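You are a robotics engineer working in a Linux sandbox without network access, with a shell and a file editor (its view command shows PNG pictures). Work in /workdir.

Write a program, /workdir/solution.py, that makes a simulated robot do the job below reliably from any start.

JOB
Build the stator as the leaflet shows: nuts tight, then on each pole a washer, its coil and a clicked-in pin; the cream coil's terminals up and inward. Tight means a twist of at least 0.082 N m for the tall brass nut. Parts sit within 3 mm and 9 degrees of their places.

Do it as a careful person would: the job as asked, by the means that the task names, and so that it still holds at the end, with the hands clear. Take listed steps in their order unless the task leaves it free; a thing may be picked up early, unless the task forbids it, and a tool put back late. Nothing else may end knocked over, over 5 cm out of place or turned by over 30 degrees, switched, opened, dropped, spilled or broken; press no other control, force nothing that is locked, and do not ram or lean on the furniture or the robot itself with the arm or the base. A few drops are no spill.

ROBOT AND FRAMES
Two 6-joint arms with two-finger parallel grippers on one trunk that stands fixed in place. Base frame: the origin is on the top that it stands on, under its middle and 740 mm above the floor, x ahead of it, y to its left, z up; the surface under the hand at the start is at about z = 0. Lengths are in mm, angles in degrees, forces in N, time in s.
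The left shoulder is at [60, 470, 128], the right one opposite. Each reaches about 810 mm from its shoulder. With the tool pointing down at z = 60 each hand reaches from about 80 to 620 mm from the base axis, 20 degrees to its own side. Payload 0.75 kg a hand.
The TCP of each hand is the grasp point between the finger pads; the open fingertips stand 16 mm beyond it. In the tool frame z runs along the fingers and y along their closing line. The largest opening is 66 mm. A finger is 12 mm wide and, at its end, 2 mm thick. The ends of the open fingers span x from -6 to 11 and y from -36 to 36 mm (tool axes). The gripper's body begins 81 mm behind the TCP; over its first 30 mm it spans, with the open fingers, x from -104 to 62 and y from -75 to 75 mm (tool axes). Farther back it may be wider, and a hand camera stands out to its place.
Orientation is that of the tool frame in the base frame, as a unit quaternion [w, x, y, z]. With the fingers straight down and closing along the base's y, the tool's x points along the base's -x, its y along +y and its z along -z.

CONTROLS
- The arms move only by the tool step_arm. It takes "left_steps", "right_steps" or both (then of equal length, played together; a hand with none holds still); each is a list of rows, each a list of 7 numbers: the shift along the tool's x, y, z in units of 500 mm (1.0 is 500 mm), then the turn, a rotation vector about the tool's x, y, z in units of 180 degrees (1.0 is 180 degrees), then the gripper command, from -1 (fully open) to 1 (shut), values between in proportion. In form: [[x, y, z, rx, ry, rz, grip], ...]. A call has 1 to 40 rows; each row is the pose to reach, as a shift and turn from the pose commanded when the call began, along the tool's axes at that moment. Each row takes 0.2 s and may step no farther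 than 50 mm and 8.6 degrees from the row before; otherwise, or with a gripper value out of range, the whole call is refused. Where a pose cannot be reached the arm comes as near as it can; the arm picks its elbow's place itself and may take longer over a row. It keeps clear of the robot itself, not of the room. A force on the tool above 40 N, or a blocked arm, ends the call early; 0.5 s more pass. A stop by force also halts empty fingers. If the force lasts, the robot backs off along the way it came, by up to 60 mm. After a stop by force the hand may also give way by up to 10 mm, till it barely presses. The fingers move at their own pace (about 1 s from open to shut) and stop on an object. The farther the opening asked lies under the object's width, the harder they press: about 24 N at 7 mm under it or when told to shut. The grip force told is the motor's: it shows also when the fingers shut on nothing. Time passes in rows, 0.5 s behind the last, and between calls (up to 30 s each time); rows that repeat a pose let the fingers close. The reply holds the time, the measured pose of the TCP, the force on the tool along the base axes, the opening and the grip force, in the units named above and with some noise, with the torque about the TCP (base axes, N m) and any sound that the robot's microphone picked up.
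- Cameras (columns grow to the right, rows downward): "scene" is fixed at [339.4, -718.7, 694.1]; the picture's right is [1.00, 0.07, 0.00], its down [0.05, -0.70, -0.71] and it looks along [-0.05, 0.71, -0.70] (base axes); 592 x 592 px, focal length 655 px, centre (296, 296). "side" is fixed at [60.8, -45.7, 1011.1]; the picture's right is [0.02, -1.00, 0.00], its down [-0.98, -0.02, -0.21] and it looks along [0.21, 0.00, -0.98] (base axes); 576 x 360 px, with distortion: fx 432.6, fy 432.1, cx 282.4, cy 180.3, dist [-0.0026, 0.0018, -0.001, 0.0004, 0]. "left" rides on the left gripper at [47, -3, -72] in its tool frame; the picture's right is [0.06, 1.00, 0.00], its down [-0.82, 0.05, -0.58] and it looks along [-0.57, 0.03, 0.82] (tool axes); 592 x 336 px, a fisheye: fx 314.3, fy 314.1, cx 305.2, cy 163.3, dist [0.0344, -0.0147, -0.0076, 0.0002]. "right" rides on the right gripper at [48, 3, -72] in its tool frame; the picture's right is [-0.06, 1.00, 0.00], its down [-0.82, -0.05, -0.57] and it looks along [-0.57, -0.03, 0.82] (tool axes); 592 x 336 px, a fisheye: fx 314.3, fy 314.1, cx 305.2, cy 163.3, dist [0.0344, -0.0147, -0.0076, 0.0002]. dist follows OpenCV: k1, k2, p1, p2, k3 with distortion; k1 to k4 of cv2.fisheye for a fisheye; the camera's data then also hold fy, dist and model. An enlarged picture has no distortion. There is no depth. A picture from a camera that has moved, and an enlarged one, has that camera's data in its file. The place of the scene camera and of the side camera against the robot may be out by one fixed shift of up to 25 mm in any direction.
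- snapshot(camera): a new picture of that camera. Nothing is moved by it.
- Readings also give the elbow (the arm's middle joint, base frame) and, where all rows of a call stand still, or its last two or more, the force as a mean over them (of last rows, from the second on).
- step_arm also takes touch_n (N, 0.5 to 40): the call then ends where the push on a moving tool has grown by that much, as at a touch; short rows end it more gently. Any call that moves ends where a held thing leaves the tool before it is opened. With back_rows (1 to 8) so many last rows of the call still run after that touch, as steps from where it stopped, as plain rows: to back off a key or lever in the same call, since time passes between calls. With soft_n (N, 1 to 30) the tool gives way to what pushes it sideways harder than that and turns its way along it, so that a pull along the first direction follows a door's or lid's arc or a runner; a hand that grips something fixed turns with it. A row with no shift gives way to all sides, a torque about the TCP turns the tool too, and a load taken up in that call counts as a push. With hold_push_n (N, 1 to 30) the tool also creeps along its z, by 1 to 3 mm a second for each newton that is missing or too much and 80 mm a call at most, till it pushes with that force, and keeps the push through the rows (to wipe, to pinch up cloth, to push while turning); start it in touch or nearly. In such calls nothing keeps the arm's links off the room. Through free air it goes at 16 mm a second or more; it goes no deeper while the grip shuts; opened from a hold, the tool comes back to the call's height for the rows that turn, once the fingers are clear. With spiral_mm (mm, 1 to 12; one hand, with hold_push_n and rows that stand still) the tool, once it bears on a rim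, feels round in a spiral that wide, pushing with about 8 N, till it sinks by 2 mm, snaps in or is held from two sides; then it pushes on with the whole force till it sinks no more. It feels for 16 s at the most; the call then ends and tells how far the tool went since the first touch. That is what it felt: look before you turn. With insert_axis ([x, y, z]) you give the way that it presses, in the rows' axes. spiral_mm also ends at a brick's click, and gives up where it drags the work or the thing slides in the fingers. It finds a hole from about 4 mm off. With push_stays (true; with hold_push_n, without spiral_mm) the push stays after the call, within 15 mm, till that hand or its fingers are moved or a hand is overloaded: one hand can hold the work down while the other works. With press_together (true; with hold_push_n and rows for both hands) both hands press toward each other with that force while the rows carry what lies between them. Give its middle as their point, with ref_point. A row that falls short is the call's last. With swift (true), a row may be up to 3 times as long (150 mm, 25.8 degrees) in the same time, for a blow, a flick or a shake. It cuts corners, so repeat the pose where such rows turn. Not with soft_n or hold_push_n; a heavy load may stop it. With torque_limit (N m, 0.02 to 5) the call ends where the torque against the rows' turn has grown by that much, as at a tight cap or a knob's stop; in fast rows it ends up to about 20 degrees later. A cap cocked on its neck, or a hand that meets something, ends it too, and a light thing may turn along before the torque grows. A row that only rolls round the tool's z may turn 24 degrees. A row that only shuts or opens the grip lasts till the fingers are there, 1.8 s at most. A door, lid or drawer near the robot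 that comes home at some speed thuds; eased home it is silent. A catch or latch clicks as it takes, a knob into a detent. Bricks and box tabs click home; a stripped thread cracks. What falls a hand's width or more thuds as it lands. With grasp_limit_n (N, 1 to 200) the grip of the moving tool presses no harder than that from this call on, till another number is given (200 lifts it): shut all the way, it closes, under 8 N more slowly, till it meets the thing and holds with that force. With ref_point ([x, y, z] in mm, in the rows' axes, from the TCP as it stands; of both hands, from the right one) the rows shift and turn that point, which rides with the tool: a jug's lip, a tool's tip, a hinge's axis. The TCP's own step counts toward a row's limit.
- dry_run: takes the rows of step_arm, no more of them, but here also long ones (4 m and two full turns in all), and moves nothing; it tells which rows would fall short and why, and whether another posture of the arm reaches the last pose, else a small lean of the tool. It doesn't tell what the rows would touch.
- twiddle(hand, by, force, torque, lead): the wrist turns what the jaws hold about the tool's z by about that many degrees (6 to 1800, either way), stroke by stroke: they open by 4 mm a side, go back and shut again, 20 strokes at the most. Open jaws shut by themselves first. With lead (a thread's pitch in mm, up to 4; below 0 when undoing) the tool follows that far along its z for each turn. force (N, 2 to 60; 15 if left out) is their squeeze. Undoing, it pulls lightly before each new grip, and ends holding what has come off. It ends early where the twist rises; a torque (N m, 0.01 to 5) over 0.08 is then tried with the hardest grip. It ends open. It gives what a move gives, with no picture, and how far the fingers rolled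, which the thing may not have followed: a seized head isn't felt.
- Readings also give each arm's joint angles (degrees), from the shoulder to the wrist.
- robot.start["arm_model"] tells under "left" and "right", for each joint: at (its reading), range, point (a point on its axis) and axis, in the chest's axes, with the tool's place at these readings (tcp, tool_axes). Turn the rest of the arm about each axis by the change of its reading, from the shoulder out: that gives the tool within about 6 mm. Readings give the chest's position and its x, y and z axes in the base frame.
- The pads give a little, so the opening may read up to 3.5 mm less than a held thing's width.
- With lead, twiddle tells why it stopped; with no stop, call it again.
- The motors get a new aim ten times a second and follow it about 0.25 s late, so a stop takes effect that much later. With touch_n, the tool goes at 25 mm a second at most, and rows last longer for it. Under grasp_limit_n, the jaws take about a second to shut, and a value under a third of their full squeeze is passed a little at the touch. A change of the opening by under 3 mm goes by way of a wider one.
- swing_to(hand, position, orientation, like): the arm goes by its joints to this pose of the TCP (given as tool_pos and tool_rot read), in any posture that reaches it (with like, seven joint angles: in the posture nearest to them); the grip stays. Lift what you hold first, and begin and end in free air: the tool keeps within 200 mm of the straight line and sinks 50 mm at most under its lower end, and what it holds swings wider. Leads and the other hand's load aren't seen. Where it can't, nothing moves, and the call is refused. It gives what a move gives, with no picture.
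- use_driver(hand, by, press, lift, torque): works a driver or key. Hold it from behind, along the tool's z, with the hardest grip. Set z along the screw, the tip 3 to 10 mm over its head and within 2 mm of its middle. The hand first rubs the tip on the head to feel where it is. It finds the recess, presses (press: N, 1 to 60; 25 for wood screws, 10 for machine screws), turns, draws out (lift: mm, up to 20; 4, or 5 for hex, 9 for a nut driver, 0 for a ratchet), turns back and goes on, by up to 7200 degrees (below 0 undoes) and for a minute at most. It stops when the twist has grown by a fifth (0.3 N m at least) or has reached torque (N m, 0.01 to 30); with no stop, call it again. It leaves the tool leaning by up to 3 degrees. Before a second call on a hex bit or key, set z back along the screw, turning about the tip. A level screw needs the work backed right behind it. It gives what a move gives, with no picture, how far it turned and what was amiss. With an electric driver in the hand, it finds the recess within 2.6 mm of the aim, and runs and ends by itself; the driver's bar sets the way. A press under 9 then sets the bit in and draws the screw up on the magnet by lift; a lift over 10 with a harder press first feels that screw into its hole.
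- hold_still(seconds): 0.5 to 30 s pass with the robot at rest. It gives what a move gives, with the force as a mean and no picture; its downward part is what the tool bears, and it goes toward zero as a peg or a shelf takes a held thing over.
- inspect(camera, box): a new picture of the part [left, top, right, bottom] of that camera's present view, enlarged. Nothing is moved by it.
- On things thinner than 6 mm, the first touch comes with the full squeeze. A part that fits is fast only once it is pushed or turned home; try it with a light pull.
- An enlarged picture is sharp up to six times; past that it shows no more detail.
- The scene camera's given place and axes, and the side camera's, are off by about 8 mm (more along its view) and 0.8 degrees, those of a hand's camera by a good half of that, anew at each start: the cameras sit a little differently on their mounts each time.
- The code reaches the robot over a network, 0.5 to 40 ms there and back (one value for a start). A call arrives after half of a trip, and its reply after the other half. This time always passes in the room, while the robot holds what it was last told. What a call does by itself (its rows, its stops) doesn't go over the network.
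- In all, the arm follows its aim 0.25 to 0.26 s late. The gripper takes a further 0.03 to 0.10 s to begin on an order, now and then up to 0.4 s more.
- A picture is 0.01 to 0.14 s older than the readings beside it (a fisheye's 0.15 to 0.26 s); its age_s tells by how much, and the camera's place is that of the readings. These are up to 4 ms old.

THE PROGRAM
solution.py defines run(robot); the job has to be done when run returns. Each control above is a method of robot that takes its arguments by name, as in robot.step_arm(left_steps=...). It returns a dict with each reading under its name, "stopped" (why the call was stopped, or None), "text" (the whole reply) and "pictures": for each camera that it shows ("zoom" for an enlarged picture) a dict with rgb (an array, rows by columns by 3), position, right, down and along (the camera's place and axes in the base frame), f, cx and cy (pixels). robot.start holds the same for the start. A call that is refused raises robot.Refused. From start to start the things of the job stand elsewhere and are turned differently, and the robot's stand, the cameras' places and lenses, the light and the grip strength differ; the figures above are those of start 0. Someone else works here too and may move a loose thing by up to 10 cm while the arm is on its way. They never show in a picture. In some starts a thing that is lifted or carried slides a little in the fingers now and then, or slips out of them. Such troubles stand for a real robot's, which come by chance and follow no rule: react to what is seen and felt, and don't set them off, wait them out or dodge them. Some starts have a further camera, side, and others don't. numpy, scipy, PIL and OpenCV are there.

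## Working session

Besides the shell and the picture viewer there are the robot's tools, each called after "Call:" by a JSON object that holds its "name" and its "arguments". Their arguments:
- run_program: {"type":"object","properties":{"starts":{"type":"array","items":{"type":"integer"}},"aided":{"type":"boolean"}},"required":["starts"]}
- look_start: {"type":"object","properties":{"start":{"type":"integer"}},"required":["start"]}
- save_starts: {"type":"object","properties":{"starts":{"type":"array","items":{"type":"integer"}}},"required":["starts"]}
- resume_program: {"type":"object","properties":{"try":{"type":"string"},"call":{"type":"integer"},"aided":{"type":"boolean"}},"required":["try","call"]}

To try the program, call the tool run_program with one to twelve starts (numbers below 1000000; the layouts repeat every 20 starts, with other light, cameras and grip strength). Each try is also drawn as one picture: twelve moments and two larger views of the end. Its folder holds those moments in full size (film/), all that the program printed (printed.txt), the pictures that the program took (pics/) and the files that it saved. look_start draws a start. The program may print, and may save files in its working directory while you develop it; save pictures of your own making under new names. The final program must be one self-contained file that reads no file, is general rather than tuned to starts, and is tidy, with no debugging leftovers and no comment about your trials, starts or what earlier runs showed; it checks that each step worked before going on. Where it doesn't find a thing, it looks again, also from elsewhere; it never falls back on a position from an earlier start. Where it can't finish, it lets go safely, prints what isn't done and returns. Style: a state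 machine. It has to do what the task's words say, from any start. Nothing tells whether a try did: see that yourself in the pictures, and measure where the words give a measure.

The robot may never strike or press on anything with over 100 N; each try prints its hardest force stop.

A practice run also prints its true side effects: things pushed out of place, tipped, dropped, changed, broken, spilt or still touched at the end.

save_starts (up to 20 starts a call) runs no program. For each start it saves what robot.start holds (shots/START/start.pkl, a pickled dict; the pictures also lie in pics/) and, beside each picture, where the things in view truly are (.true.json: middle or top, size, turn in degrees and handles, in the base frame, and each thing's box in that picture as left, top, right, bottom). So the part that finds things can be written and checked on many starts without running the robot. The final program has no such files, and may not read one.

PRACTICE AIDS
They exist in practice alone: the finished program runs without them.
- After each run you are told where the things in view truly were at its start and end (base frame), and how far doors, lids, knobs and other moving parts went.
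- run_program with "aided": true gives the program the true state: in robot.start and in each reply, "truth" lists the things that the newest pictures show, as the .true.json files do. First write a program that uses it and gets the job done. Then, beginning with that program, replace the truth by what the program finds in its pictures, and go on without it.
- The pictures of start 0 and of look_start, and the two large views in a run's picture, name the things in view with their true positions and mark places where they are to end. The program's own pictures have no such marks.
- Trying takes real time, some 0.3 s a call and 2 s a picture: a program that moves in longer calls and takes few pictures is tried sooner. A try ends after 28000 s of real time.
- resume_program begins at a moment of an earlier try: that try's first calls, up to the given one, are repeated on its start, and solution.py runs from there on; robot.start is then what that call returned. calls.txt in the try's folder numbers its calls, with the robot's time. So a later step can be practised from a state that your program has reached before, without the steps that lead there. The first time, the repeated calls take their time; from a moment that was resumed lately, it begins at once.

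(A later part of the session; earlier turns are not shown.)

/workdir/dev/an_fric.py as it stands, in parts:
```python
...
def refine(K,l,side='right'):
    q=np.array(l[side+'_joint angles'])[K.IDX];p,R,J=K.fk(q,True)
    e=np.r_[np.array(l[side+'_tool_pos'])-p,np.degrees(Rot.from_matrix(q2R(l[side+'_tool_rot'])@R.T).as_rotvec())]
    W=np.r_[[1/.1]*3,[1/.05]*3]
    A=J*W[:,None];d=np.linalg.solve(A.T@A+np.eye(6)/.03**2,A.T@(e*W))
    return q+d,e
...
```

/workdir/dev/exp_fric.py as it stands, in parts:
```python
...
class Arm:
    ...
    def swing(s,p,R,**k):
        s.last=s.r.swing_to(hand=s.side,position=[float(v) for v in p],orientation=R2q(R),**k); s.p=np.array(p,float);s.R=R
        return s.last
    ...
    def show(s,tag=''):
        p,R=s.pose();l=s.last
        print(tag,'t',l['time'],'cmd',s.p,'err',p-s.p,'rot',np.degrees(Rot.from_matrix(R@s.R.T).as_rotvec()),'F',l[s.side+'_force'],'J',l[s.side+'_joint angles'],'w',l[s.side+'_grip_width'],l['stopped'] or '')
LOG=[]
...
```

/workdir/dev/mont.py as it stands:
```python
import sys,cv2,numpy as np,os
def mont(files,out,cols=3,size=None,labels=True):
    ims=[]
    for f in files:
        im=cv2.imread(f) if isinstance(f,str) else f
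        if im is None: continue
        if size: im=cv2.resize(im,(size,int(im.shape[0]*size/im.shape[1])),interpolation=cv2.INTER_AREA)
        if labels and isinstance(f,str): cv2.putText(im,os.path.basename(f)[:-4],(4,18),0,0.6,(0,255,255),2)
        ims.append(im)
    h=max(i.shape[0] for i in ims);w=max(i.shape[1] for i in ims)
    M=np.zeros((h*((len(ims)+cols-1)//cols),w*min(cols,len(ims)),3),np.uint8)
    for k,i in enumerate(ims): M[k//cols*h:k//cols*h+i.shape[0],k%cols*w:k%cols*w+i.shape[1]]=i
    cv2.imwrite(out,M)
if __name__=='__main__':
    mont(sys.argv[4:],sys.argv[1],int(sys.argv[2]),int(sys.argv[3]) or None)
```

View /workdir/pics/a.png

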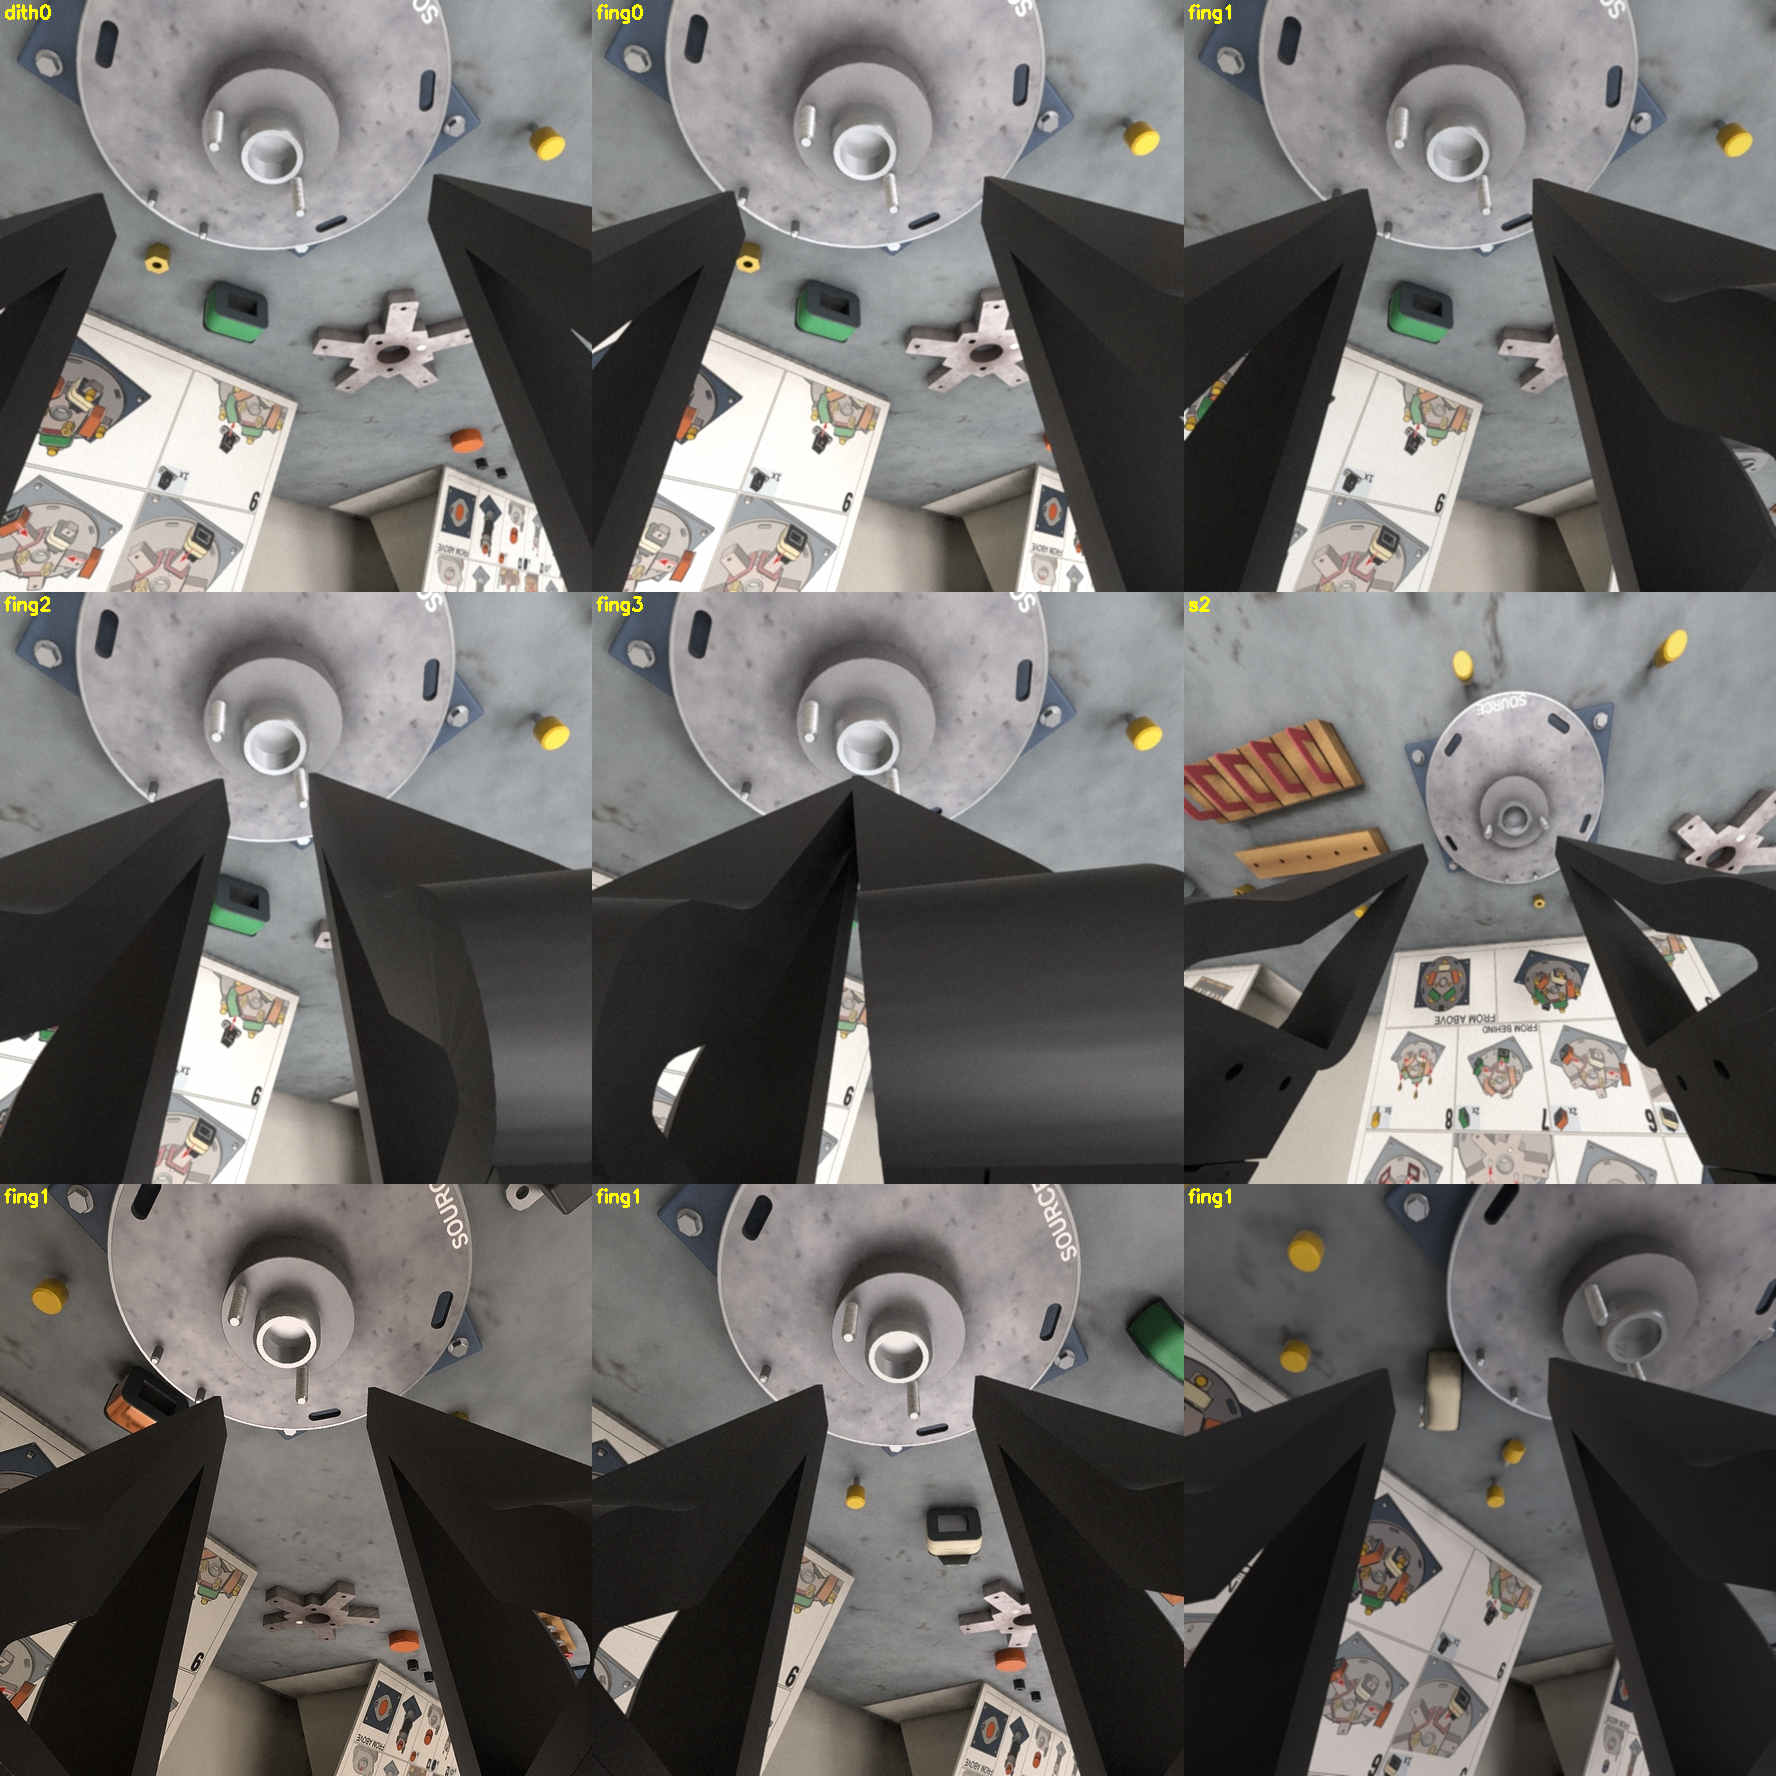

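```bash
mkdir -p /workdir/src; cd /workdir; cat > src/a_geom.py <<'EOF'
import cv2
import numpy as np
from scipy.spatial.transform import Rotation

cv2.setNumThreads(1)

# ---------------------------------------------------------------------------------------------
# Frames: 4 x 4 matrices in mm. Small moves are 6-vectors: shift in mm, then turn in degrees.
# ---------------------------------------------------------------------------------------------

RAD = np.pi / 180
EYE = np.eye(4)
UP = np.array([0.0, 0.0, 1.0])


def frame(rot=None, pos=(0, 0, 0)):
    out = np.eye(4)
    if rot is not None:
        out[:3, :3] = rot
    out[:3, 3] = pos
    return out


def shift(x=0.0, y=0.0, z=0.0):
    return frame(None, (x, y, z))


def turn(x=0.0, y=0.0, z=0.0):
    return frame(cv2.Rodrigues(np.array([x, y, z], float) * RAD)[0])


def nudge(d):
    return shift(*d[:3]) @ turn(*d[3:])


def inv(pose):
    return frame(pose[:3, :3].T, -pose[:3, :3].T @ pose[:3, 3])


def gap(a, b):
    """The small move d, in a's axes, with a @ nudge(d) == b."""
    d = inv(a) @ b
    return np.r_[d[:3, 3], Rotation.from_matrix(d[:3, :3]).as_rotvec() / RAD]


def carry(pose, points):
    return np.asarray(points, float) @ pose[:3, :3].T + pose[:3, 3]


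def norm(v):
    return np.linalg.norm(v, axis=-1)


def unit(v):
    return v / np.maximum(norm(v), 1e-9)[..., None]


def heading(v):
    return np.arctan2(v[1], v[0]) / RAD


def wrap(angle, period=360.0):
    return (angle + period / 2) % period - period / 2


def spread(shifts, turns, about=EYE):
    """Covariance of a small move whose independent parts are given in the frame `about`."""
    rot, pos = about[:3, :3], about[:3, 3]
    m = np.zeros((6, 6))
    m[:3, :3] = m[3:, 3:] = rot
    m[:3, 3:] = np.cross(pos, rot.T).T * RAD
    m = m * np.r_[np.broadcast_to(shifts, 3), np.broadcast_to(turns, 3)]
    return m @ m.T


EOF
cat > src/b_shape.py <<'EOF'
# ---------------------------------------------------------------------------------------------
# Shapes: stacks of outlines, kept as sampled edges (to fit) and as solids (to hide and avoid).
# ---------------------------------------------------------------------------------------------

def circle(radius, x=0.0, y=0.0, n=32):
    a = np.arange(n) * 2 * np.pi / n
    return np.c_[x + radius * np.cos(a), y + radius * np.sin(a)]


def oblong(hx, hy, radius=0.0, n=5):
    corners = np.array([[1, 1], [-1, 1], [-1, -1], [1, -1]])
    if not radius:
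        return corners * np.array([hx, hy], float)
    a = (np.arange(4)[:, None] + np.linspace(0, 1, n + 1)) * np.pi / 2
    arcs = radius * np.stack([np.cos(a), np.sin(a)], -1)
    return ((corners * [hx - radius, hy - radius])[:, None] + arcs).reshape(-1, 2)


def spun(outline, angle):
    return outline @ turn(z=angle)[:2, :2].T


class Solid:
    """An extruded outline with holes; it tells how deep points lie in it."""

    def __init__(self, outline, holes, low, high, pose):
        self.back, self.low, self.high = inv(pose), low, high
        self.cell = max(0.15, np.ptp(outline, axis=0).max() / 400)
        self.corner = outline.min(0) - 1
        self.far = outline.max(0) + 1
        mask = np.zeros(np.ceil((self.far - self.corner) / self.cell + 1).astype(int)[::-1], np.uint8)
        for loop, value in [(outline, 1)] + [(hole, 0) for hole in holes]:
            points = np.round((loop - self.corner) / self.cell * 16).astype(np.int32)
            cv2.fillPoly(mask, [points], value, shift=4)
        self.depth = cv2.distanceTransform(mask, cv2.DIST_L2, 3) * self.cell

    def hides(self, eye, points, margin=0.4):
        eye, points = carry(self.back, eye), carry(self.back, points)
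        ray = eye - points
        ray[np.abs(ray) < 1e-9] = 1e-9
        a = (np.r_[self.corner, self.low + margin / 2] - points) / ray
        b = (np.r_[self.far, self.high - margin / 2] - points) / ray
        enter, leave = np.maximum(np.minimum(a, b).max(1), 0), np.minimum(np.maximum(a, b).min(1), 1)
        hit = np.flatnonzero(enter < leave)
        along = enter[hit, None] + (leave - enter)[hit, None] * np.linspace(0, 1, 20)
        cells = ((points[hit, None, :2] + along[..., None] * ray[hit, None, :2] - self.corner) / self.cell + 0.5)
        cells = cells.astype(int)
        hidden = np.zeros(len(points), bool)
        hidden[hit] = self.depth[cells[..., 1], cells[..., 0]].max(1, initial=0) > margin + self.cell
        return hidden


class Shape:
    """Edge samples: place, tangent, the two faces' normals, crease or not, and dark side if any."""

    def __init__(self, spacing):
        self.spacing, self.solids = spacing, []
        self.samples = np.zeros((0, 14))

    def edge(self, a, b, left, right, crease, tone=0):
        """Straight edges from a to b; tone 1 means that the left, seen from outside, is darker."""
        a, b, left, right = (np.atleast_2d(np.asarray(v, float)) for v in (a, b, left, right))
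        flags = np.c_[np.broadcast_to(crease, len(a)), np.broadcast_to(tone, len(a))]
        reach = np.cumsum(norm(b - a)) / self.spacing
        count = np.diff(np.r_[0, np.floor(reach + 0.537)]).astype(int)
        which = np.repeat(np.arange(len(a)), count)
        part = (np.arange(len(which)) - np.repeat(np.cumsum(count) - count, count) + 0.5) / count[which]
        rows = np.c_[a, unit(b - a), left, right, flags][which]
        rows[:, :3] += (b - a)[which] * part[:, None]
        self.samples = np.vstack([self.samples, rows])

    def loft(self, outline, levels, pose=EYE, creases=None, hole=False, tone=0, sides=True):
        """Walls through levels of (z, inset). creases: per level 1 sharp, 0 rounded, None unused."""
        outline = outline[::-1] if hole else outline
        step = unit(np.roll(outline, -1, 0) - outline)
        out = np.c_[step[:, 1], -step[:, 0]]
        before = np.roll(out, 1, 0)
        bend = (out * before).sum(1)
        mitre = (out + before) / (1 + bend)[:, None]
        rings = [carry(pose, np.c_[outline - inset * mitre, np.full(len(outline), z)]) for z, inset in levels]
        along = np.c_[step, np.zeros(len(step))] @ pose[:3, :3].T
        cap = np.tile(pose[:3, 2], (len(outline), 1))
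        faces = [-cap] + [unit(np.cross(along, b - a)) for a, b in zip(rings, rings[1:])] + [cap]
        for k, ring in enumerate(rings):
            crease = 1 if creases is None else creases[k]
            if crease is not None:
                mine = tone if k == len(rings) - 1 else tone * (k == 0) * -1
                self.edge(ring, np.roll(ring, -1, 0), faces[k + 1], faces[k], crease, -mine if hole else mine)
            if sides and k and norm(ring[0] - rings[k - 1][0]) > 2 * self.spacing:
                self.edge(rings[k - 1], ring, np.roll(faces[k], 1, 0), faces[k], bend < np.cos(40 * RAD))

    def mark(self, outline, z, tone, pose=EYE):
        """A flat outline on a face that looks along z; tone 1 if it is darker inside, -1 if lighter."""
        ring = carry(pose, np.c_[outline, np.full(len(outline), z)])
        cap = np.tile(pose[:3, 2], (len(ring), 1))
        self.edge(ring, np.roll(ring, -1, 0), cap, cap, 1, tone)

    def solid(self, outline, low, high, pose=EYE, holes=()):
        self.solids.append(Solid(outline, holes, low, high, pose))

    def add(self, other, pose=EYE):
        rows = other.samples.copy()
        rows[:, :3] = carry(pose, rows[:, :3])
        for k in (3, 6, 9):
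            rows[:, k:k + 3] = rows[:, k:k + 3] @ pose[:3, :3].T
        self.samples = np.vstack([self.samples, rows])
        for solid in other.solids:
            solid = copy.copy(solid)
            solid.back = solid.back @ inv(pose)
            self.solids.append(solid)
        return self

    def hides(self, eye, points, margin=0.4):
        hidden = np.zeros(len(points), bool)
        for solid in self.solids:
            hidden |= solid.hides(eye, points, margin)
        return hidden

    def seen_from(self, eye):
        rows = self.samples
        ray = unit(eye - rows[:, :3])
        left, right = (ray * rows[:, 6:9]).sum(1), (ray * rows[:, 9:12]).sum(1)
        outline = (left > 0) != (right > 0)
        rows = rows[outline | ((rows[:, 12] > 0) & (left > 0))]
        return rows[~self.hides(eye, rows[:, :3])]


EOF
cat > src/c_view.py <<'EOF'
# ---------------------------------------------------------------------------------------------
# Pictures, and fitting a shape's edges to one.
# ---------------------------------------------------------------------------------------------

BINS = 16


class View:
    """One picture with its lens. Points and poses are given in the camera's own frame."""

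    def __init__(self, picture):
        self.rgb = np.ascontiguousarray(picture["rgb"])
        self.size = np.array(self.rgb.shape[1::-1])
        self.f = np.array([picture["f"], picture.get("fy", picture["f"])])
        self.centre = np.array([picture["cx"], picture["cy"]]) - 0.5
        self.fisheye = np.array(picture["dist"], float) if picture.get("model") == "fisheye" else None
        axes = np.array([picture["right"], picture["down"], picture["along"]]).T
        self.pose = frame(Rotation.from_matrix(axes).as_matrix(), picture["position"])
        self.free = np.ones(self.rgb.shape[:2], bool)
        self.slopes, self.maps = {}, {}

    def project(self, points):
        points = np.asarray(points, float)
        flat = points[..., :2] / np.maximum(points[..., 2:], 1e-3)
        if self.fisheye is not None:
            radius = np.maximum(norm(flat), 1e-9)
            angle = np.arctan(radius)
            flat = flat * (angle * np.polyval(np.r_[self.fisheye[::-1], 1], angle ** 2) / radius)[..., None]
        return self.centre + self.f * flat

    def rays(self, pixels):
        flat = (np.asarray(pixels, float) - self.centre) / self.f
        if self.fisheye is not None:
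            angle = radius = np.maximum(norm(flat), 1e-9)
            for _ in range(5):
                angle = radius / np.polyval(np.r_[self.fisheye[::-1], 1], angle ** 2)
            flat = flat * (np.tan(np.minimum(angle, 1.5)) / radius)[..., None]
        return unit(np.concatenate([flat, np.ones(flat.shape[:-1] + (1,))], -1))

    def shows(self, pixels, border=3):
        inside = ((pixels >= border) & (pixels <= self.size - 1 - border)).all(-1)
        cells = np.clip(np.round(pixels), 0, self.size - 1).astype(int)
        return inside & self.free[cells[..., 1], cells[..., 0]]

    def slope(self, level):
        """Slopes of brightness and of two hues, in a picture halved `level` times."""
        if level not in self.slopes:
            r, g, b = np.sqrt(self.rgb.astype(np.float32) + 8).transpose(2, 0, 1)
            image = cv2.merge([(r + g + b) / 3, r - g, (r + g) / 2 - b])
            for _ in range(level):
                image = cv2.pyrDown(image)
            image = cv2.GaussianBlur(image, (0, 0), 0.6 if level else 1.0)
            self.slopes[level] = [cv2.Sobel(image, cv2.CV_32F, 1 - k, k, scale=0.125) for k in (0, 1)]
        return self.slopes[level]

    def edge_maps(self, level):
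        """For each direction: how much each pixel looks like an edge that gets lighter that way,
        and after those, how much like an edge across that direction of any kind."""
        if level not in self.maps:
            gx, gy = self.slope(level)
            xx, xy, yy = (gx * gx).sum(2), (gx * gy).sum(2), (gy * gy).sum(2)
            power = xx + yy
            around = cv2.GaussianBlur(power, (0, 0), 2.5)
            strength = power / (power + around + 0.08 ** 2)
            angle = 0.5 * np.arctan2(2 * xy, xx - yy)
            signed, plain = [], []
            for k in range(BINS):
                way = 2 * np.pi * k / BINS
                if k < BINS // 2:
                    plain.append(strength * np.cos(angle - way) ** 12)
                lighter = gx[..., 0] * np.cos(way) + gy[..., 0] * np.sin(way) > 0
                signed.append(plain[k % (BINS // 2)] * lighter * 1.3)
            maps = np.array([cv2.GaussianBlur(m.astype(np.float32), (0, 0), 0.8) for m in signed + plain])
            maps[:, ~self.free[::2 ** level, ::2 ** level]] = 0.1
            self.maps[level] = np.pad(maps, ((0, 0), (1, 1), (1, 1)), constant_values=0.1)
        return self.maps[level]


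class Outline:
    """The samples of a shape that a view shows at a pose, with their places in the picture."""

    def __init__(self, view, shape, pose, blockers=(), most=700, border=3):
        rows = shape.seen_from(inv(pose)[:3, 3])
        points = carry(pose, rows[:, :3])
        pixels = view.project(points)
        keep = points[:, 2] > 20
        keep &= view.shows(pixels, border) if border > 0 else (np.abs(pixels - view.size / 2) < view.size / 2 - border).all(1)
        rows, points = rows[keep], points[keep]
        for other, place in blockers:
            keep = ~other.hides(inv(place)[:3, 3], carry(inv(place), points))
            rows, points = rows[keep], points[keep]
        length = norm(np.cross(rows[:, 3:6] @ pose[:3, :3].T, unit(points)))
        rows = rows[length > 0.25]
        if len(rows) > most:
            rows = rows[np.linspace(0, len(rows) - 1, most).astype(int)]
        self.view, self.rows, self.tone = view, rows, rows[:, 13]
        self.move(pose)

    def move(self, pose):
        """Pixels, normals (towards the lighter side, if known) and their change with a small move."""
        view, rows, rot = self.view, self.rows, pose[:3, :3]
        points = carry(pose, rows[:, :3])
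        self.pixels = view.project(points)
        lens = np.stack([view.project(points + 0.01 * e) - self.pixels for e in np.eye(3)], -1) @ rot / 0.01
        along = unit(np.einsum("nij,nj->ni", lens, rows[:, 3:6]))
        self.normals = np.c_[-along[:, 1], along[:, 0]] * np.where(self.tone < 0, -1, 1)[:, None]
        self.change = np.concatenate([lens, np.cross(rows[:, None, :3], lens) * RAD], -1)

    def score(self, level, offsets):
        """Mean edge evidence for each set of pixel offsets (sets x samples x 2)."""
        maps = self.view.edge_maps(level)
        bins = np.round(np.arctan2(self.normals[:, 1], self.normals[:, 0]) * BINS / (2 * np.pi)).astype(int)
        bins = np.where(self.tone != 0, bins % BINS, BINS + bins % (BINS // 2))
        cells = ((self.pixels.astype(np.float32) + offsets) * np.float32(0.5 ** level) + np.float32(1.5))
        cells = cells.astype(np.int32)
        _, rows, columns = maps.shape
        index = (bins * rows + np.clip(cells[..., 1], 0, rows - 1)) * columns + np.clip(cells[..., 0], 0, columns - 1)
        return maps.ravel()[index].mean(-1)

    def nearest_edges(self, reach):
        """Distance along each normal to the likeliest edge nearby, and how clear that edge is."""
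        steps = np.arange(-reach - 1, reach + 1.1, 0.5)
        along = np.c_[self.normals[:, 1], -self.normals[:, 0]]
        gx, gy = self.view.slope(0)
        sx = sy = 0
        for side in (-1.5, 0, 1.5):
            at = ((self.pixels + side * along)[:, None] + steps[:, None] * self.normals[:, None]).astype(np.float32)
            sx = sx + cv2.remap(gx, at, None, cv2.INTER_LINEAR) / 3
            sy = sy + cv2.remap(gy, at, None, cv2.INTER_LINEAR) / 3
        nx, ny = self.normals.T[:, :, None, None]
        across, skew = sx * nx + sy * ny, norm(sx * ny - sy * nx)
        height = norm(across)
        middle = height[:, 1:-1]
        clear = np.maximum(middle - 1.5 * skew[:, 1:-1], 0)
        clear *= (middle >= height[:, :-2]) & (middle > height[:, 2:])
        clear *= (self.tone == 0)[:, None] | (across[:, 1:-1, 0] > 0)
        clear = clear ** 2 / (clear ** 2 + 0.07 ** 2 + (0.3 * height.max(1, keepdims=True)) ** 2)
        best = (clear / (1 + (2 * steps[1:-1] / reach) ** 2)).argmax(1)
        rows = np.arange(len(best))
        a, b, c = (height[rows, best + k] for k in range(3))
        peak = np.clip(0.25 * (a - c) / np.minimum(a - 2 * b + c, -1e-9), -0.25, 0.25)
        return steps[best + 1] + peak, clear[rows, best]


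class Fit:
    """A shape's pose in the camera frame. quality: the share of its edges that were found there."""

    def __init__(self, pose, quality=0.0, count=0, info=None):
        self.pose, self.quality, self.count = pose, quality, count
        self.info = np.zeros((6, 6)) if info is None else info


def search(view, shape, pose, cov, blockers=(), tries=500):
    """Random search, from coarse to fine, for the pose within cov that lies best on edges."""
    rng = np.random.default_rng(0)
    root = np.linalg.cholesky(cov + 1e-8 * np.eye(6))
    mean, width = np.zeros(6), np.eye(6)
    line = Outline(view, shape, pose, blockers, most=220)
    if len(line.rows) < 12:
        return pose
    extent = norm(np.ptp(line.pixels, axis=0))
    for _ in range(14):
        line.move(pose @ nudge(root @ mean))
        steps = rng.standard_normal((tries, 6)) @ width.T
        steps[0] = 0
        offsets = (steps @ (line.change @ root).reshape(-1, 6).T).astype(np.float32).reshape(tries, -1, 2)
        wander = np.sqrt((offsets[:40] ** 2).mean())
        level = int(np.clip(np.log2(min(wander / 2, extent / 35)), 0, 3))
        score = line.score(level, offsets) - 0.002 * ((mean + steps) ** 2).sum(1)
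        best = steps[np.argsort(-score)[:tries // 25]]
        weight = np.linspace(2, 0, len(best)) ** 2
        centre = weight @ best / weight.sum()
        mean = mean + centre
        width = np.linalg.cholesky(0.75 * np.cov((best - centre).T) + 0.2 * width @ width.T + 1e-9 * np.eye(6))
        if wander < 1.0:
            break
    return pose @ nudge(root @ mean)


def refine(view, shape, pose, cov, blockers=(), prior=None):
    """Robust least squares on the distances to nearby edges, held towards the prior pose by cov."""
    prior = pose if prior is None else prior
    stiff = np.linalg.inv(cov + 1e-8 * np.eye(6))
    for k, reach in enumerate((5, 4, 3, 2, 2, 2)):
        if k in (0, 3):
            line = Outline(view, shape, pose, blockers)
        if len(line.rows) < 12:
            return Fit(pose)
        line.move(pose)
        miss, clear = line.nearest_edges(reach)
        slope = np.einsum("ni,nij->nj", line.normals, line.change)
        step = np.zeros(6)
        for _ in range(3):
            weight = clear / (1 + ((miss - slope @ step) / (0.4 * reach)) ** 2) ** 2
            info = slope.T * weight @ slope * 0.5
            step = np.linalg.solve(info + stiff, 0.5 * slope.T @ (weight * miss) + stiff @ gap(pose, prior))
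        pose = pose @ nudge(step)
    found = np.minimum(2.5 * clear, 1) * (np.abs(miss - slope @ step) < 1.2)
    return Fit(pose, float(found.mean()), len(found), info)


def slide(view, shape, pose, reach, blockers=()):
    """The best sideways shift of a pose within reach (mm), by trying all; also its score."""
    line = Outline(view, shape, pose, blockers, most=200)
    if len(line.rows) < 12:
        return pose, 0.0
    distance = norm(carry(pose, line.rows[:, :3].mean(0)))
    span = reach * view.f[0] / distance
    level = int(np.clip(np.log2(min(span / 10, norm(np.ptp(line.pixels, axis=0)) / 35)), 0, 3))
    steps = np.arange(-span, span + 1, max(2 ** level, span / 25), dtype=np.float32)
    offsets = np.stack(np.meshgrid(steps, steps), -1).reshape(-1, 1, 2)
    score = line.score(level, offsets)
    middle = line.pixels.mean(0)
    before, after = view.rays([middle, middle + offsets[score.argmax(), 0]])
    return turn(*np.cross(before, after) / RAD) @ pose, float(score.max())


EOF
cat > dev/models0.py <<'EOF'
SIDE = turn(x=90) @ turn(y=90)   # outline x -> part y, outline y -> part z, extrusion -> part x
def m_fixture(p, solids=True):
    s = Shape(1.5); P=p
    s.loft(circle(P['R'], n=120), [(P['zp']-P['tp'],0),(P['zp']-P['cp'],0),(P['zp'],P['cp'])], creases=[0,1,1])
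    for a in (P['a1'],P['a2'],-P['a1'],-P['a2']):
        s.mark(spun(oblong(P['sw'],P['sl'],P['sw']-0.01,6)+[P['rs'],0],a),P['zp'],1)
    s.loft(circle(P['Rb'],n=64),[(P['zp'],0),(P['zb'],0)],creases=[None,1])
    s.loft(circle(P['Rh'],n=48),[(P['zb'],0),(P['zh']-P['ch'],0),(P['zh'],P['Rh']-P['Rt'])],creases=[None,0,1])
    s.mark(circle(P['Ri'],n=48),P['zh'],0)
    for sg in (1,-1):
        at=turn(z=sg*P['ast'])@shift(P['rst'])
        s.loft(circle(P['Rs'],n=24),[(P['zb'],0),(P['zs']-P['cs'],0),(P['zs'],P['cs'])],at,creases=[None,0,1])
        dw=shift(P['xd'],sg*P['yd'])
        s.loft(circle(P['Rd'],n=24),[(P['zp'],0),(P['zd']-P['cd'],0),(P['zd'],P['cd'])],dw,creases=[1,0,1])
        if solids: s.solid(circle(P['Rs']),P['zb'],P['zs'],at); s.solid(circle(P['Rd']),P['zp'],P['zd'],dw)
    s.loft(oblong(P['hb'],P['hb2']),[(0,0),(P['tb']-1,0),(P['tb'],1)],creases=[0,0,0],sides=False)
    if solids:
        s.solid(circle(P['R'],n=120),P['zp']-P['tp'],P['zp']);s.solid(circle(P['Rb']),P['zp'],P['zb']);s.solid(circle(P['Rh']),P['zb'],P['zh']-1)
    return s
P_fixture=dict(R=78,zp=28,tp=4,cp=1,a1=72,a2=144,sw=3,sl=9,rs=69,Rb=27,zb=44,Rh=12,zh=58,ch=3,Rt=10.5,Ri=8.5,ast=72,rst=21,Rs=2.5,zs=67,cs=1,xd=68,yd=13,Rd=2,zd=36,cd=1,hb=70,hb2=70,tb=6)
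def core_outline(P):
    h,a,R,c,c2=P['hw'],P['ap'],P['R'],P['c'],P['c2']
    arm=np.array([[a,-h],[R-c2,-h],[R,-h+c],[R,h-c],[R-c2,h],[a,h],[a,a*np.tan(36*RAD)]])
    return np.vstack([spun(arm,180+72*k) for k in range(5)])
def m_core(P,solids=True):
    s=Shape(1.2);o=core_outline(P);t=P['t']/2
    s.loft(o,[(-t,0),(t,0)])
    s.loft(circle(P['Rc'],n=48),[(-t,0),(t,0)],hole=True)
    for k in range(5): s.mark(spun(circle(P['Rp'],P['rp'],n=24),180+72*k),t,1)
    for a in (1,-1): s.mark(spun(circle(P['Rs'],P['rs'],n=24),a*P['ast']),t,1)
    s.mark(circle(P['Rd'],-P['rd'],n=24),t,-1)
    if solids:s.solid(o,-t,t,holes=[circle(P['Rc'])])
    return s
P_core=dict(hw=9.5,ap=28,R=62,c=1.5,c2=1.5,t=12,Rc=12.5,Rp=2.3,rp=55.3,Rs=2.8,rs=21,ast=72,Rd=3.5,rd=21)
def m_washer(P,solids=True):
    s=Shape(0.8);o=oblong(P['hy'],P['hz'],P['r'],6);b=oblong(P['by'],P['bz']);t=P['t']/2
    s.loft(o,[(-t,0),(t,0)],SIDE,sides=False);s.loft(b,[(-t,0),(t,0)],SIDE,hole=True,sides=False)
    if solids:s.solid(o,-t,t,SIDE,[b])
    return s
P_washer=dict(hy=17.5,hz=13.5,r=4,by=10.3,bz=6.8,t=1.6)
def m_coil(P,solids=True):
    s=Shape(0.8);o=oblong(P['hy'],P['hz'],P['r'],6);b=oblong(P['by'],P['bz']);h=P['hx'];t=P['t'];e=P['e']
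    for R in (EYE,turn(z=180)):
        s.loft(o,[(h-t,e),(h-t+e,0),(h-e,0),(h,e)],R@SIDE,creases=[0,0,0,0],sides=False)
        s.mark(b,h,0,R@SIDE)
        if solids:s.solid(o,h-t,h,R@SIDE,[b])
    w=oblong(P['wy'],P['wz'],P['wr'],6)
    s.loft(w,[(-h+t,0),(h-t,0)],SIDE,creases=[1,1],sides=False)
    if solids:s.solid(w,-h+t,h-t,SIDE,[b])
    return s
P_coil=dict(hy=19,hz=15,r=5.5,by=10.5,bz=7,hx=9.5,t=1.4,e=0.4,wy=18,wz=14,wr=5)
def m_nut(P,solids=True):
    s=Shape(0.5);o=spun(circle(P['af']/2/np.cos(30*RAD),n=6),30);h=P['h']/2
    s.loft(o,[(-h,0),(h,0)]);s.mark(circle(P['Ri']),h,1);s.mark(circle(P['Ri']),h,1,turn(x=180))
    if solids:s.solid(o,-h,h)
    return s
P_nut=dict(af=12,h=12,Ri=2.7)
def m_pin(P,solids=True):
    s=Shape(0.4)
    s.loft(circle(P['R'],n=48),[(0,0),(P['H']-P['c'],0),(P['H'],P['c2'])])
    s.loft(circle(P['r']),[(-P['L'],P['t2']),(-P['L']+P['t'],0),(0,0)],creases=[0,0,None])
    if solids:s.solid(circle(P['R']),0,P['H']-0.7);s.solid(circle(P['r']),-P['L']+.5,0)
    return s
P_pin=dict(R=6,H=12,c=1,c2=1,r=2,L=10,t=0.6,t2=0.6)
def m_pickup(P,solids=True):
    s=Shape(0.7);f=oblong(P['fx'],P['fy'],P['fr'],2);b=oblong(P['bx'],P['by'],P['br'],3);e=P['e']
    s.loft(f,[(0,0),(P['ft'],0)],sides=False)
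    for sg in(1,-1): s.mark(circle(P['Rh'],0,sg*P['yh']),P['ft'],1)
    s.loft(b,[(P['ft'],0),(P['H']-e,0),(P['H']-0.3*e,0.3*e),(P['H'],e)],creases=[1,0,0,0])
    for R in (EYE,turn(z=180)): s.mark(circle(P['Rn'],0,P['zn']),P['bx']+0.2,-1,R@SIDE)
    if solids:s.solid(f,0,P['ft']);s.solid(b,P['ft'],P['H']-.4)
    return s
P_pickup=dict(fx=6.5,fy=19,fr=4,ft=2.5,bx=6,by=9,br=1.2,e=1.2,Rh=2.4,yh=13.5,H=27,Rn=2.8,zn=17)
EOF
cat > dev/lib.py <<'EOF'
import copy,pickle,glob,os,sys,time
for f in ('a_geom','b_shape','c_view'): exec(open(f'/workdir/src/{f}.py').read())
exec(open('/workdir/dev/models0.py').read())
sys.path.insert(0,'/workdir/dev')
from mont import mont
np.set_printoptions(precision=2,suppress=True,linewidth=200)
def load(f):
    d=pickle.load(open(f if f.endswith('.pkl') else f+'.pkl','rb'));v=View(d['pic']);v.d=d;v.name=os.path.basename(f)
    if 'side' in d:
        q=d['last'][d['side']+'_tool_rot'];v.tool=frame(Rotation.from_quat(np.roll(q,-1)).as_matrix(),d['last'][d['side']+'_tool_pos'])
        v.w=d['last'][d['side']+'_grip_width']
    return v
def darkmask(v):
    g=cv2.GaussianBlur(v.rgb.max(2),(0,0),1.5)<62
    n,l,st,_=cv2.connectedComponentsWithStats(g.astype(np.uint8))
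    m=np.isin(l,[i for i in range(1,n) if st[i,4]>2500 and (st[i,0]==0 or st[i,0]+st[i,2]==v.size[0])])
    v.free=~(cv2.dilate(m.astype(np.uint8),np.ones((9,9)))>0)
def draw(v,items,txt='',im=None):
    im=v.rgb[:,:,::-1].copy() if im is None else im
    for it in items:
        o=Outline(v,it[0],it[1],it[2] if len(it)>2 else (),most=1500)
        if len(o.rows)<1: continue
        m,c=o.nearest_edges(2)
        for p,ok in zip(o.pixels,(np.abs(m)<1.2)&(c>0.2)): cv2.circle(im,tuple((p*8).astype(int)),6,(0,255,0) if ok else (0,0,255),-1,cv2.LINE_AA,3)
    cv2.putText(im,txt,(4,18),0,0.6,(0,255,255),2)
    return im
def bundle(mk,P,views,poses,free,it=8,blockers=None,prior=1.0):
    P=dict(P);P0=dict(P);poses=list(poses)
    for k in range(it):
        reach=[8,6,5,4,3,2,2,2,2,2][min(k,9)] if it>4 else 2
        sh=mk(P);D=[]
        for n in free:
            Q=dict(P);Q[n]+=1e-4;D.append((mk(Q,False).samples[:,:3]-sh.samples[:,:3])/1e-4)
        D=np.stack(D,-1);sh.samples=np.c_[sh.samples,np.arange(len(sh.samples))]
        n=len(free);N=n+6*len(views);Js=[];ms=[];cs=[]
        for i,v in enumerate(views):
            o=Outline(v,sh,poses[i],blockers(poses[i]) if blockers else (),most=1500);m,c=o.nearest_edges(reach)
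            sl=np.einsum('ni,nij->nj',o.normals,o.change);J=np.zeros((len(m),N))
            J[:,:n]=np.einsum('ni,nij->nj',sl[:,:3],D[o.rows[:,14].astype(int)]);J[:,n+6*i:n+6*i+6]=sl
            Js.append(J);ms.append(m);cs.append(c)
        J=np.vstack(Js);m=np.concatenate(ms);c=np.concatenate(cs);x=np.zeros(N)
        S=np.diag(np.r_[np.full(n,prior),np.full(N-n,0.02)])
        for _ in range(4):
            w=c/(1+((m-J@x)/(0.4*reach))**2)**2
            H=J.T*w@J+S;x=np.linalg.solve(H,J.T@(w*m))
        for j,nm in enumerate(free):P[nm]+=x[j]
        poses=[p@nudge(x[n+6*i:n+6*i+6]) for i,p in enumerate(poses)]
    sd=np.sqrt(np.diag(np.linalg.inv(H))[:n])
    print(' '.join('%s=%.2f(%.2f)'%(k,P[k],s) for k,s in zip(free,sd)),'rms',np.sqrt((w*m*m).sum()/w.sum()))
    return P,poses
def locate(v,sh,world,reach=30,yaws=(0,),cov=None):
    best=None
    for a in yaws:
        T=inv(v.pose)@world@turn(z=a)
        T,sc=slide(v,sh,T,reach)
        C=spread(3,3)+spread((0,0,8),0,inv(T)) if cov is None else cov
        T=search(v,sh,T,C);f=refine(v,sh,T,C*4)
        if best is None or f.quality>best.quality:best=f
    return best
EOF
cat > dev/t1.py <<'EOF'
exec(open('/workdir/dev/lib.py').read())
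R='runs/005_start0/'
V=[load(R+f'r{i}') for i in range(4)]
for v in V: darkmask(v)
sh=m_core(P_core)
t=time.time()
F=[locate(v,sh,shift(424,154,6)@turn(z=-114+90),yaws=(0,)) for v in V];print(time.time()-t,[f.quality for f in F])
mont([draw(v,[(sh,f.pose)],v.name) for v,f in zip(V,F)],'pics/a.png',4,480)
EOF
python3 dev/t1.py
```

```text
1.6407382488250732 [0.8536073554674278, 0.8903270348333958, 0.8601095624563134, 0.7574198689028404]
```

View /workdir/pics/a.png

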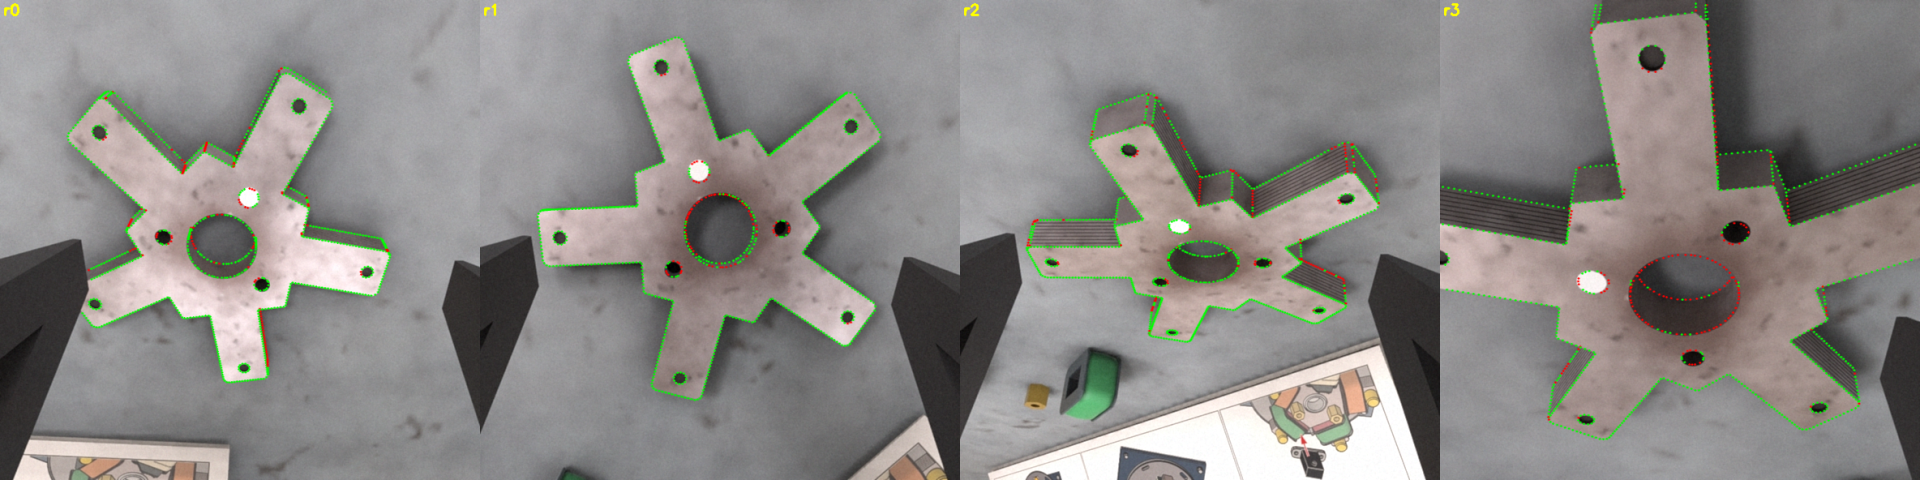

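```bash
cd /workdir; cat > dev/t1.py <<'EOF'
exec(open('/workdir/dev/lib.py').read())
R='runs/005_start0/'
out=[]
def cal(mk,P,names,world,free,yaws=(0,),reach=30,blockers=None):
    V=[load(R+n) for n in names]
    for v in V: darkmask(v)
    sh=mk(P);F=[locate(v,sh,w,reach,yaws) for v,w in zip(V,world if isinstance(world,list) else [world]*len(V))]
    P,T=bundle(mk,P,V,[f.pose for f in F],free.split(),blockers=blockers);sh=mk(P)
    for v,t in zip(V,T): out.append(draw(v,[(sh,t)],v.name))
    return P,T,V
cal(m_core,P_core,['r0','r1','r2','r3'],shift(424,154,6)@turn(z=-24),'hw ap c c2 t Rc Rp rp Rs rs ast Rd rd')
cal(m_nut,P_nut,['n0','n1'],shift(395,-393,6)@turn(z=136),'h Ri',(0,30))
cal(m_pin,P_pin,['p0','p1'],shift(259,-71,10),'H c c2 r L t t2')
cal(m_pickup,P_pickup,['k0','k1','k2','k3'],shift(78,-301,0)@turn(z=36),'fx fr ft bx by br e Rh yh H Rn zn')
mont(out,'pics/a.png',4,480);out=[]
cal(m_coil,P_coil,['g0','g1','g2','o0','o1'],[shift(245,286,15)@turn(z=74)]*3+[shift(218,130,15)@turn(z=35)]*2,'hz r by bz hx t e wy wz wr')
cal(m_coil,P_coil,['c0','c1','c2','c3','c4','c5'],shift(180,-41,15)@turn(z=-53),'hz r by bz hx t e wy wz wr')
mont(out,'pics/b.png',4,480)
EOF
python3 dev/t1.py
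```

```text
hw=9.56(0.01) ap=28.05(0.02) c=1.57(0.05) c2=1.60(0.05) t=11.96(0.04) Rc=12.86(0.00) Rp=2.10(0.02) rp=55.44(0.04) Rs=2.77(0.03) rs=21.49(0.05) ast=71.96(0.12) Rd=3.44(0.03) rd=21.48(0.05) rms 0.2081253120983094
h=12.02(0.04) Ri=2.80(0.01) rms 0.1683660154046531
H=10.67(0.05) c=1.05(0.02) c2=1.00(0.01) r=2.03(0.03) L=11.41(0.71) t=-0.53(0.71) t2=0.80(1.00) rms 0.26105803025941393
fx=6.56(0.01) fr=4.10(0.03) ft=0.01(0.06) bx=6.39(0.01) by=8.93(0.02) br=1.41(0.05) e=-0.03(0.01) Rh=2.29(1.00) yh=13.95(1.00) H=21.92(0.15) Rn=3.07(0.05) zn=14.92(0.15) rms 0.3030255565902674
hz=15.29(0.05) r=5.96(0.06) by=10.52(0.02) bz=7.13(0.02) hx=9.50(0.02) t=0.79(0.02) e=0.29(0.06) wy=19.10(0.02) wz=13.76(0.03) wr=7.93(0.10) rms 0.2870299630971269
hz=15.11(0.02) r=6.82(0.07) by=10.86(0.02) bz=6.96(0.03) hx=9.50(0.02) t=1.42(0.02) e=0.70(0.01) wy=18.05(0.05) wz=13.70(0.04) wr=6.62(0.17) rms 0.38507679021994984
```

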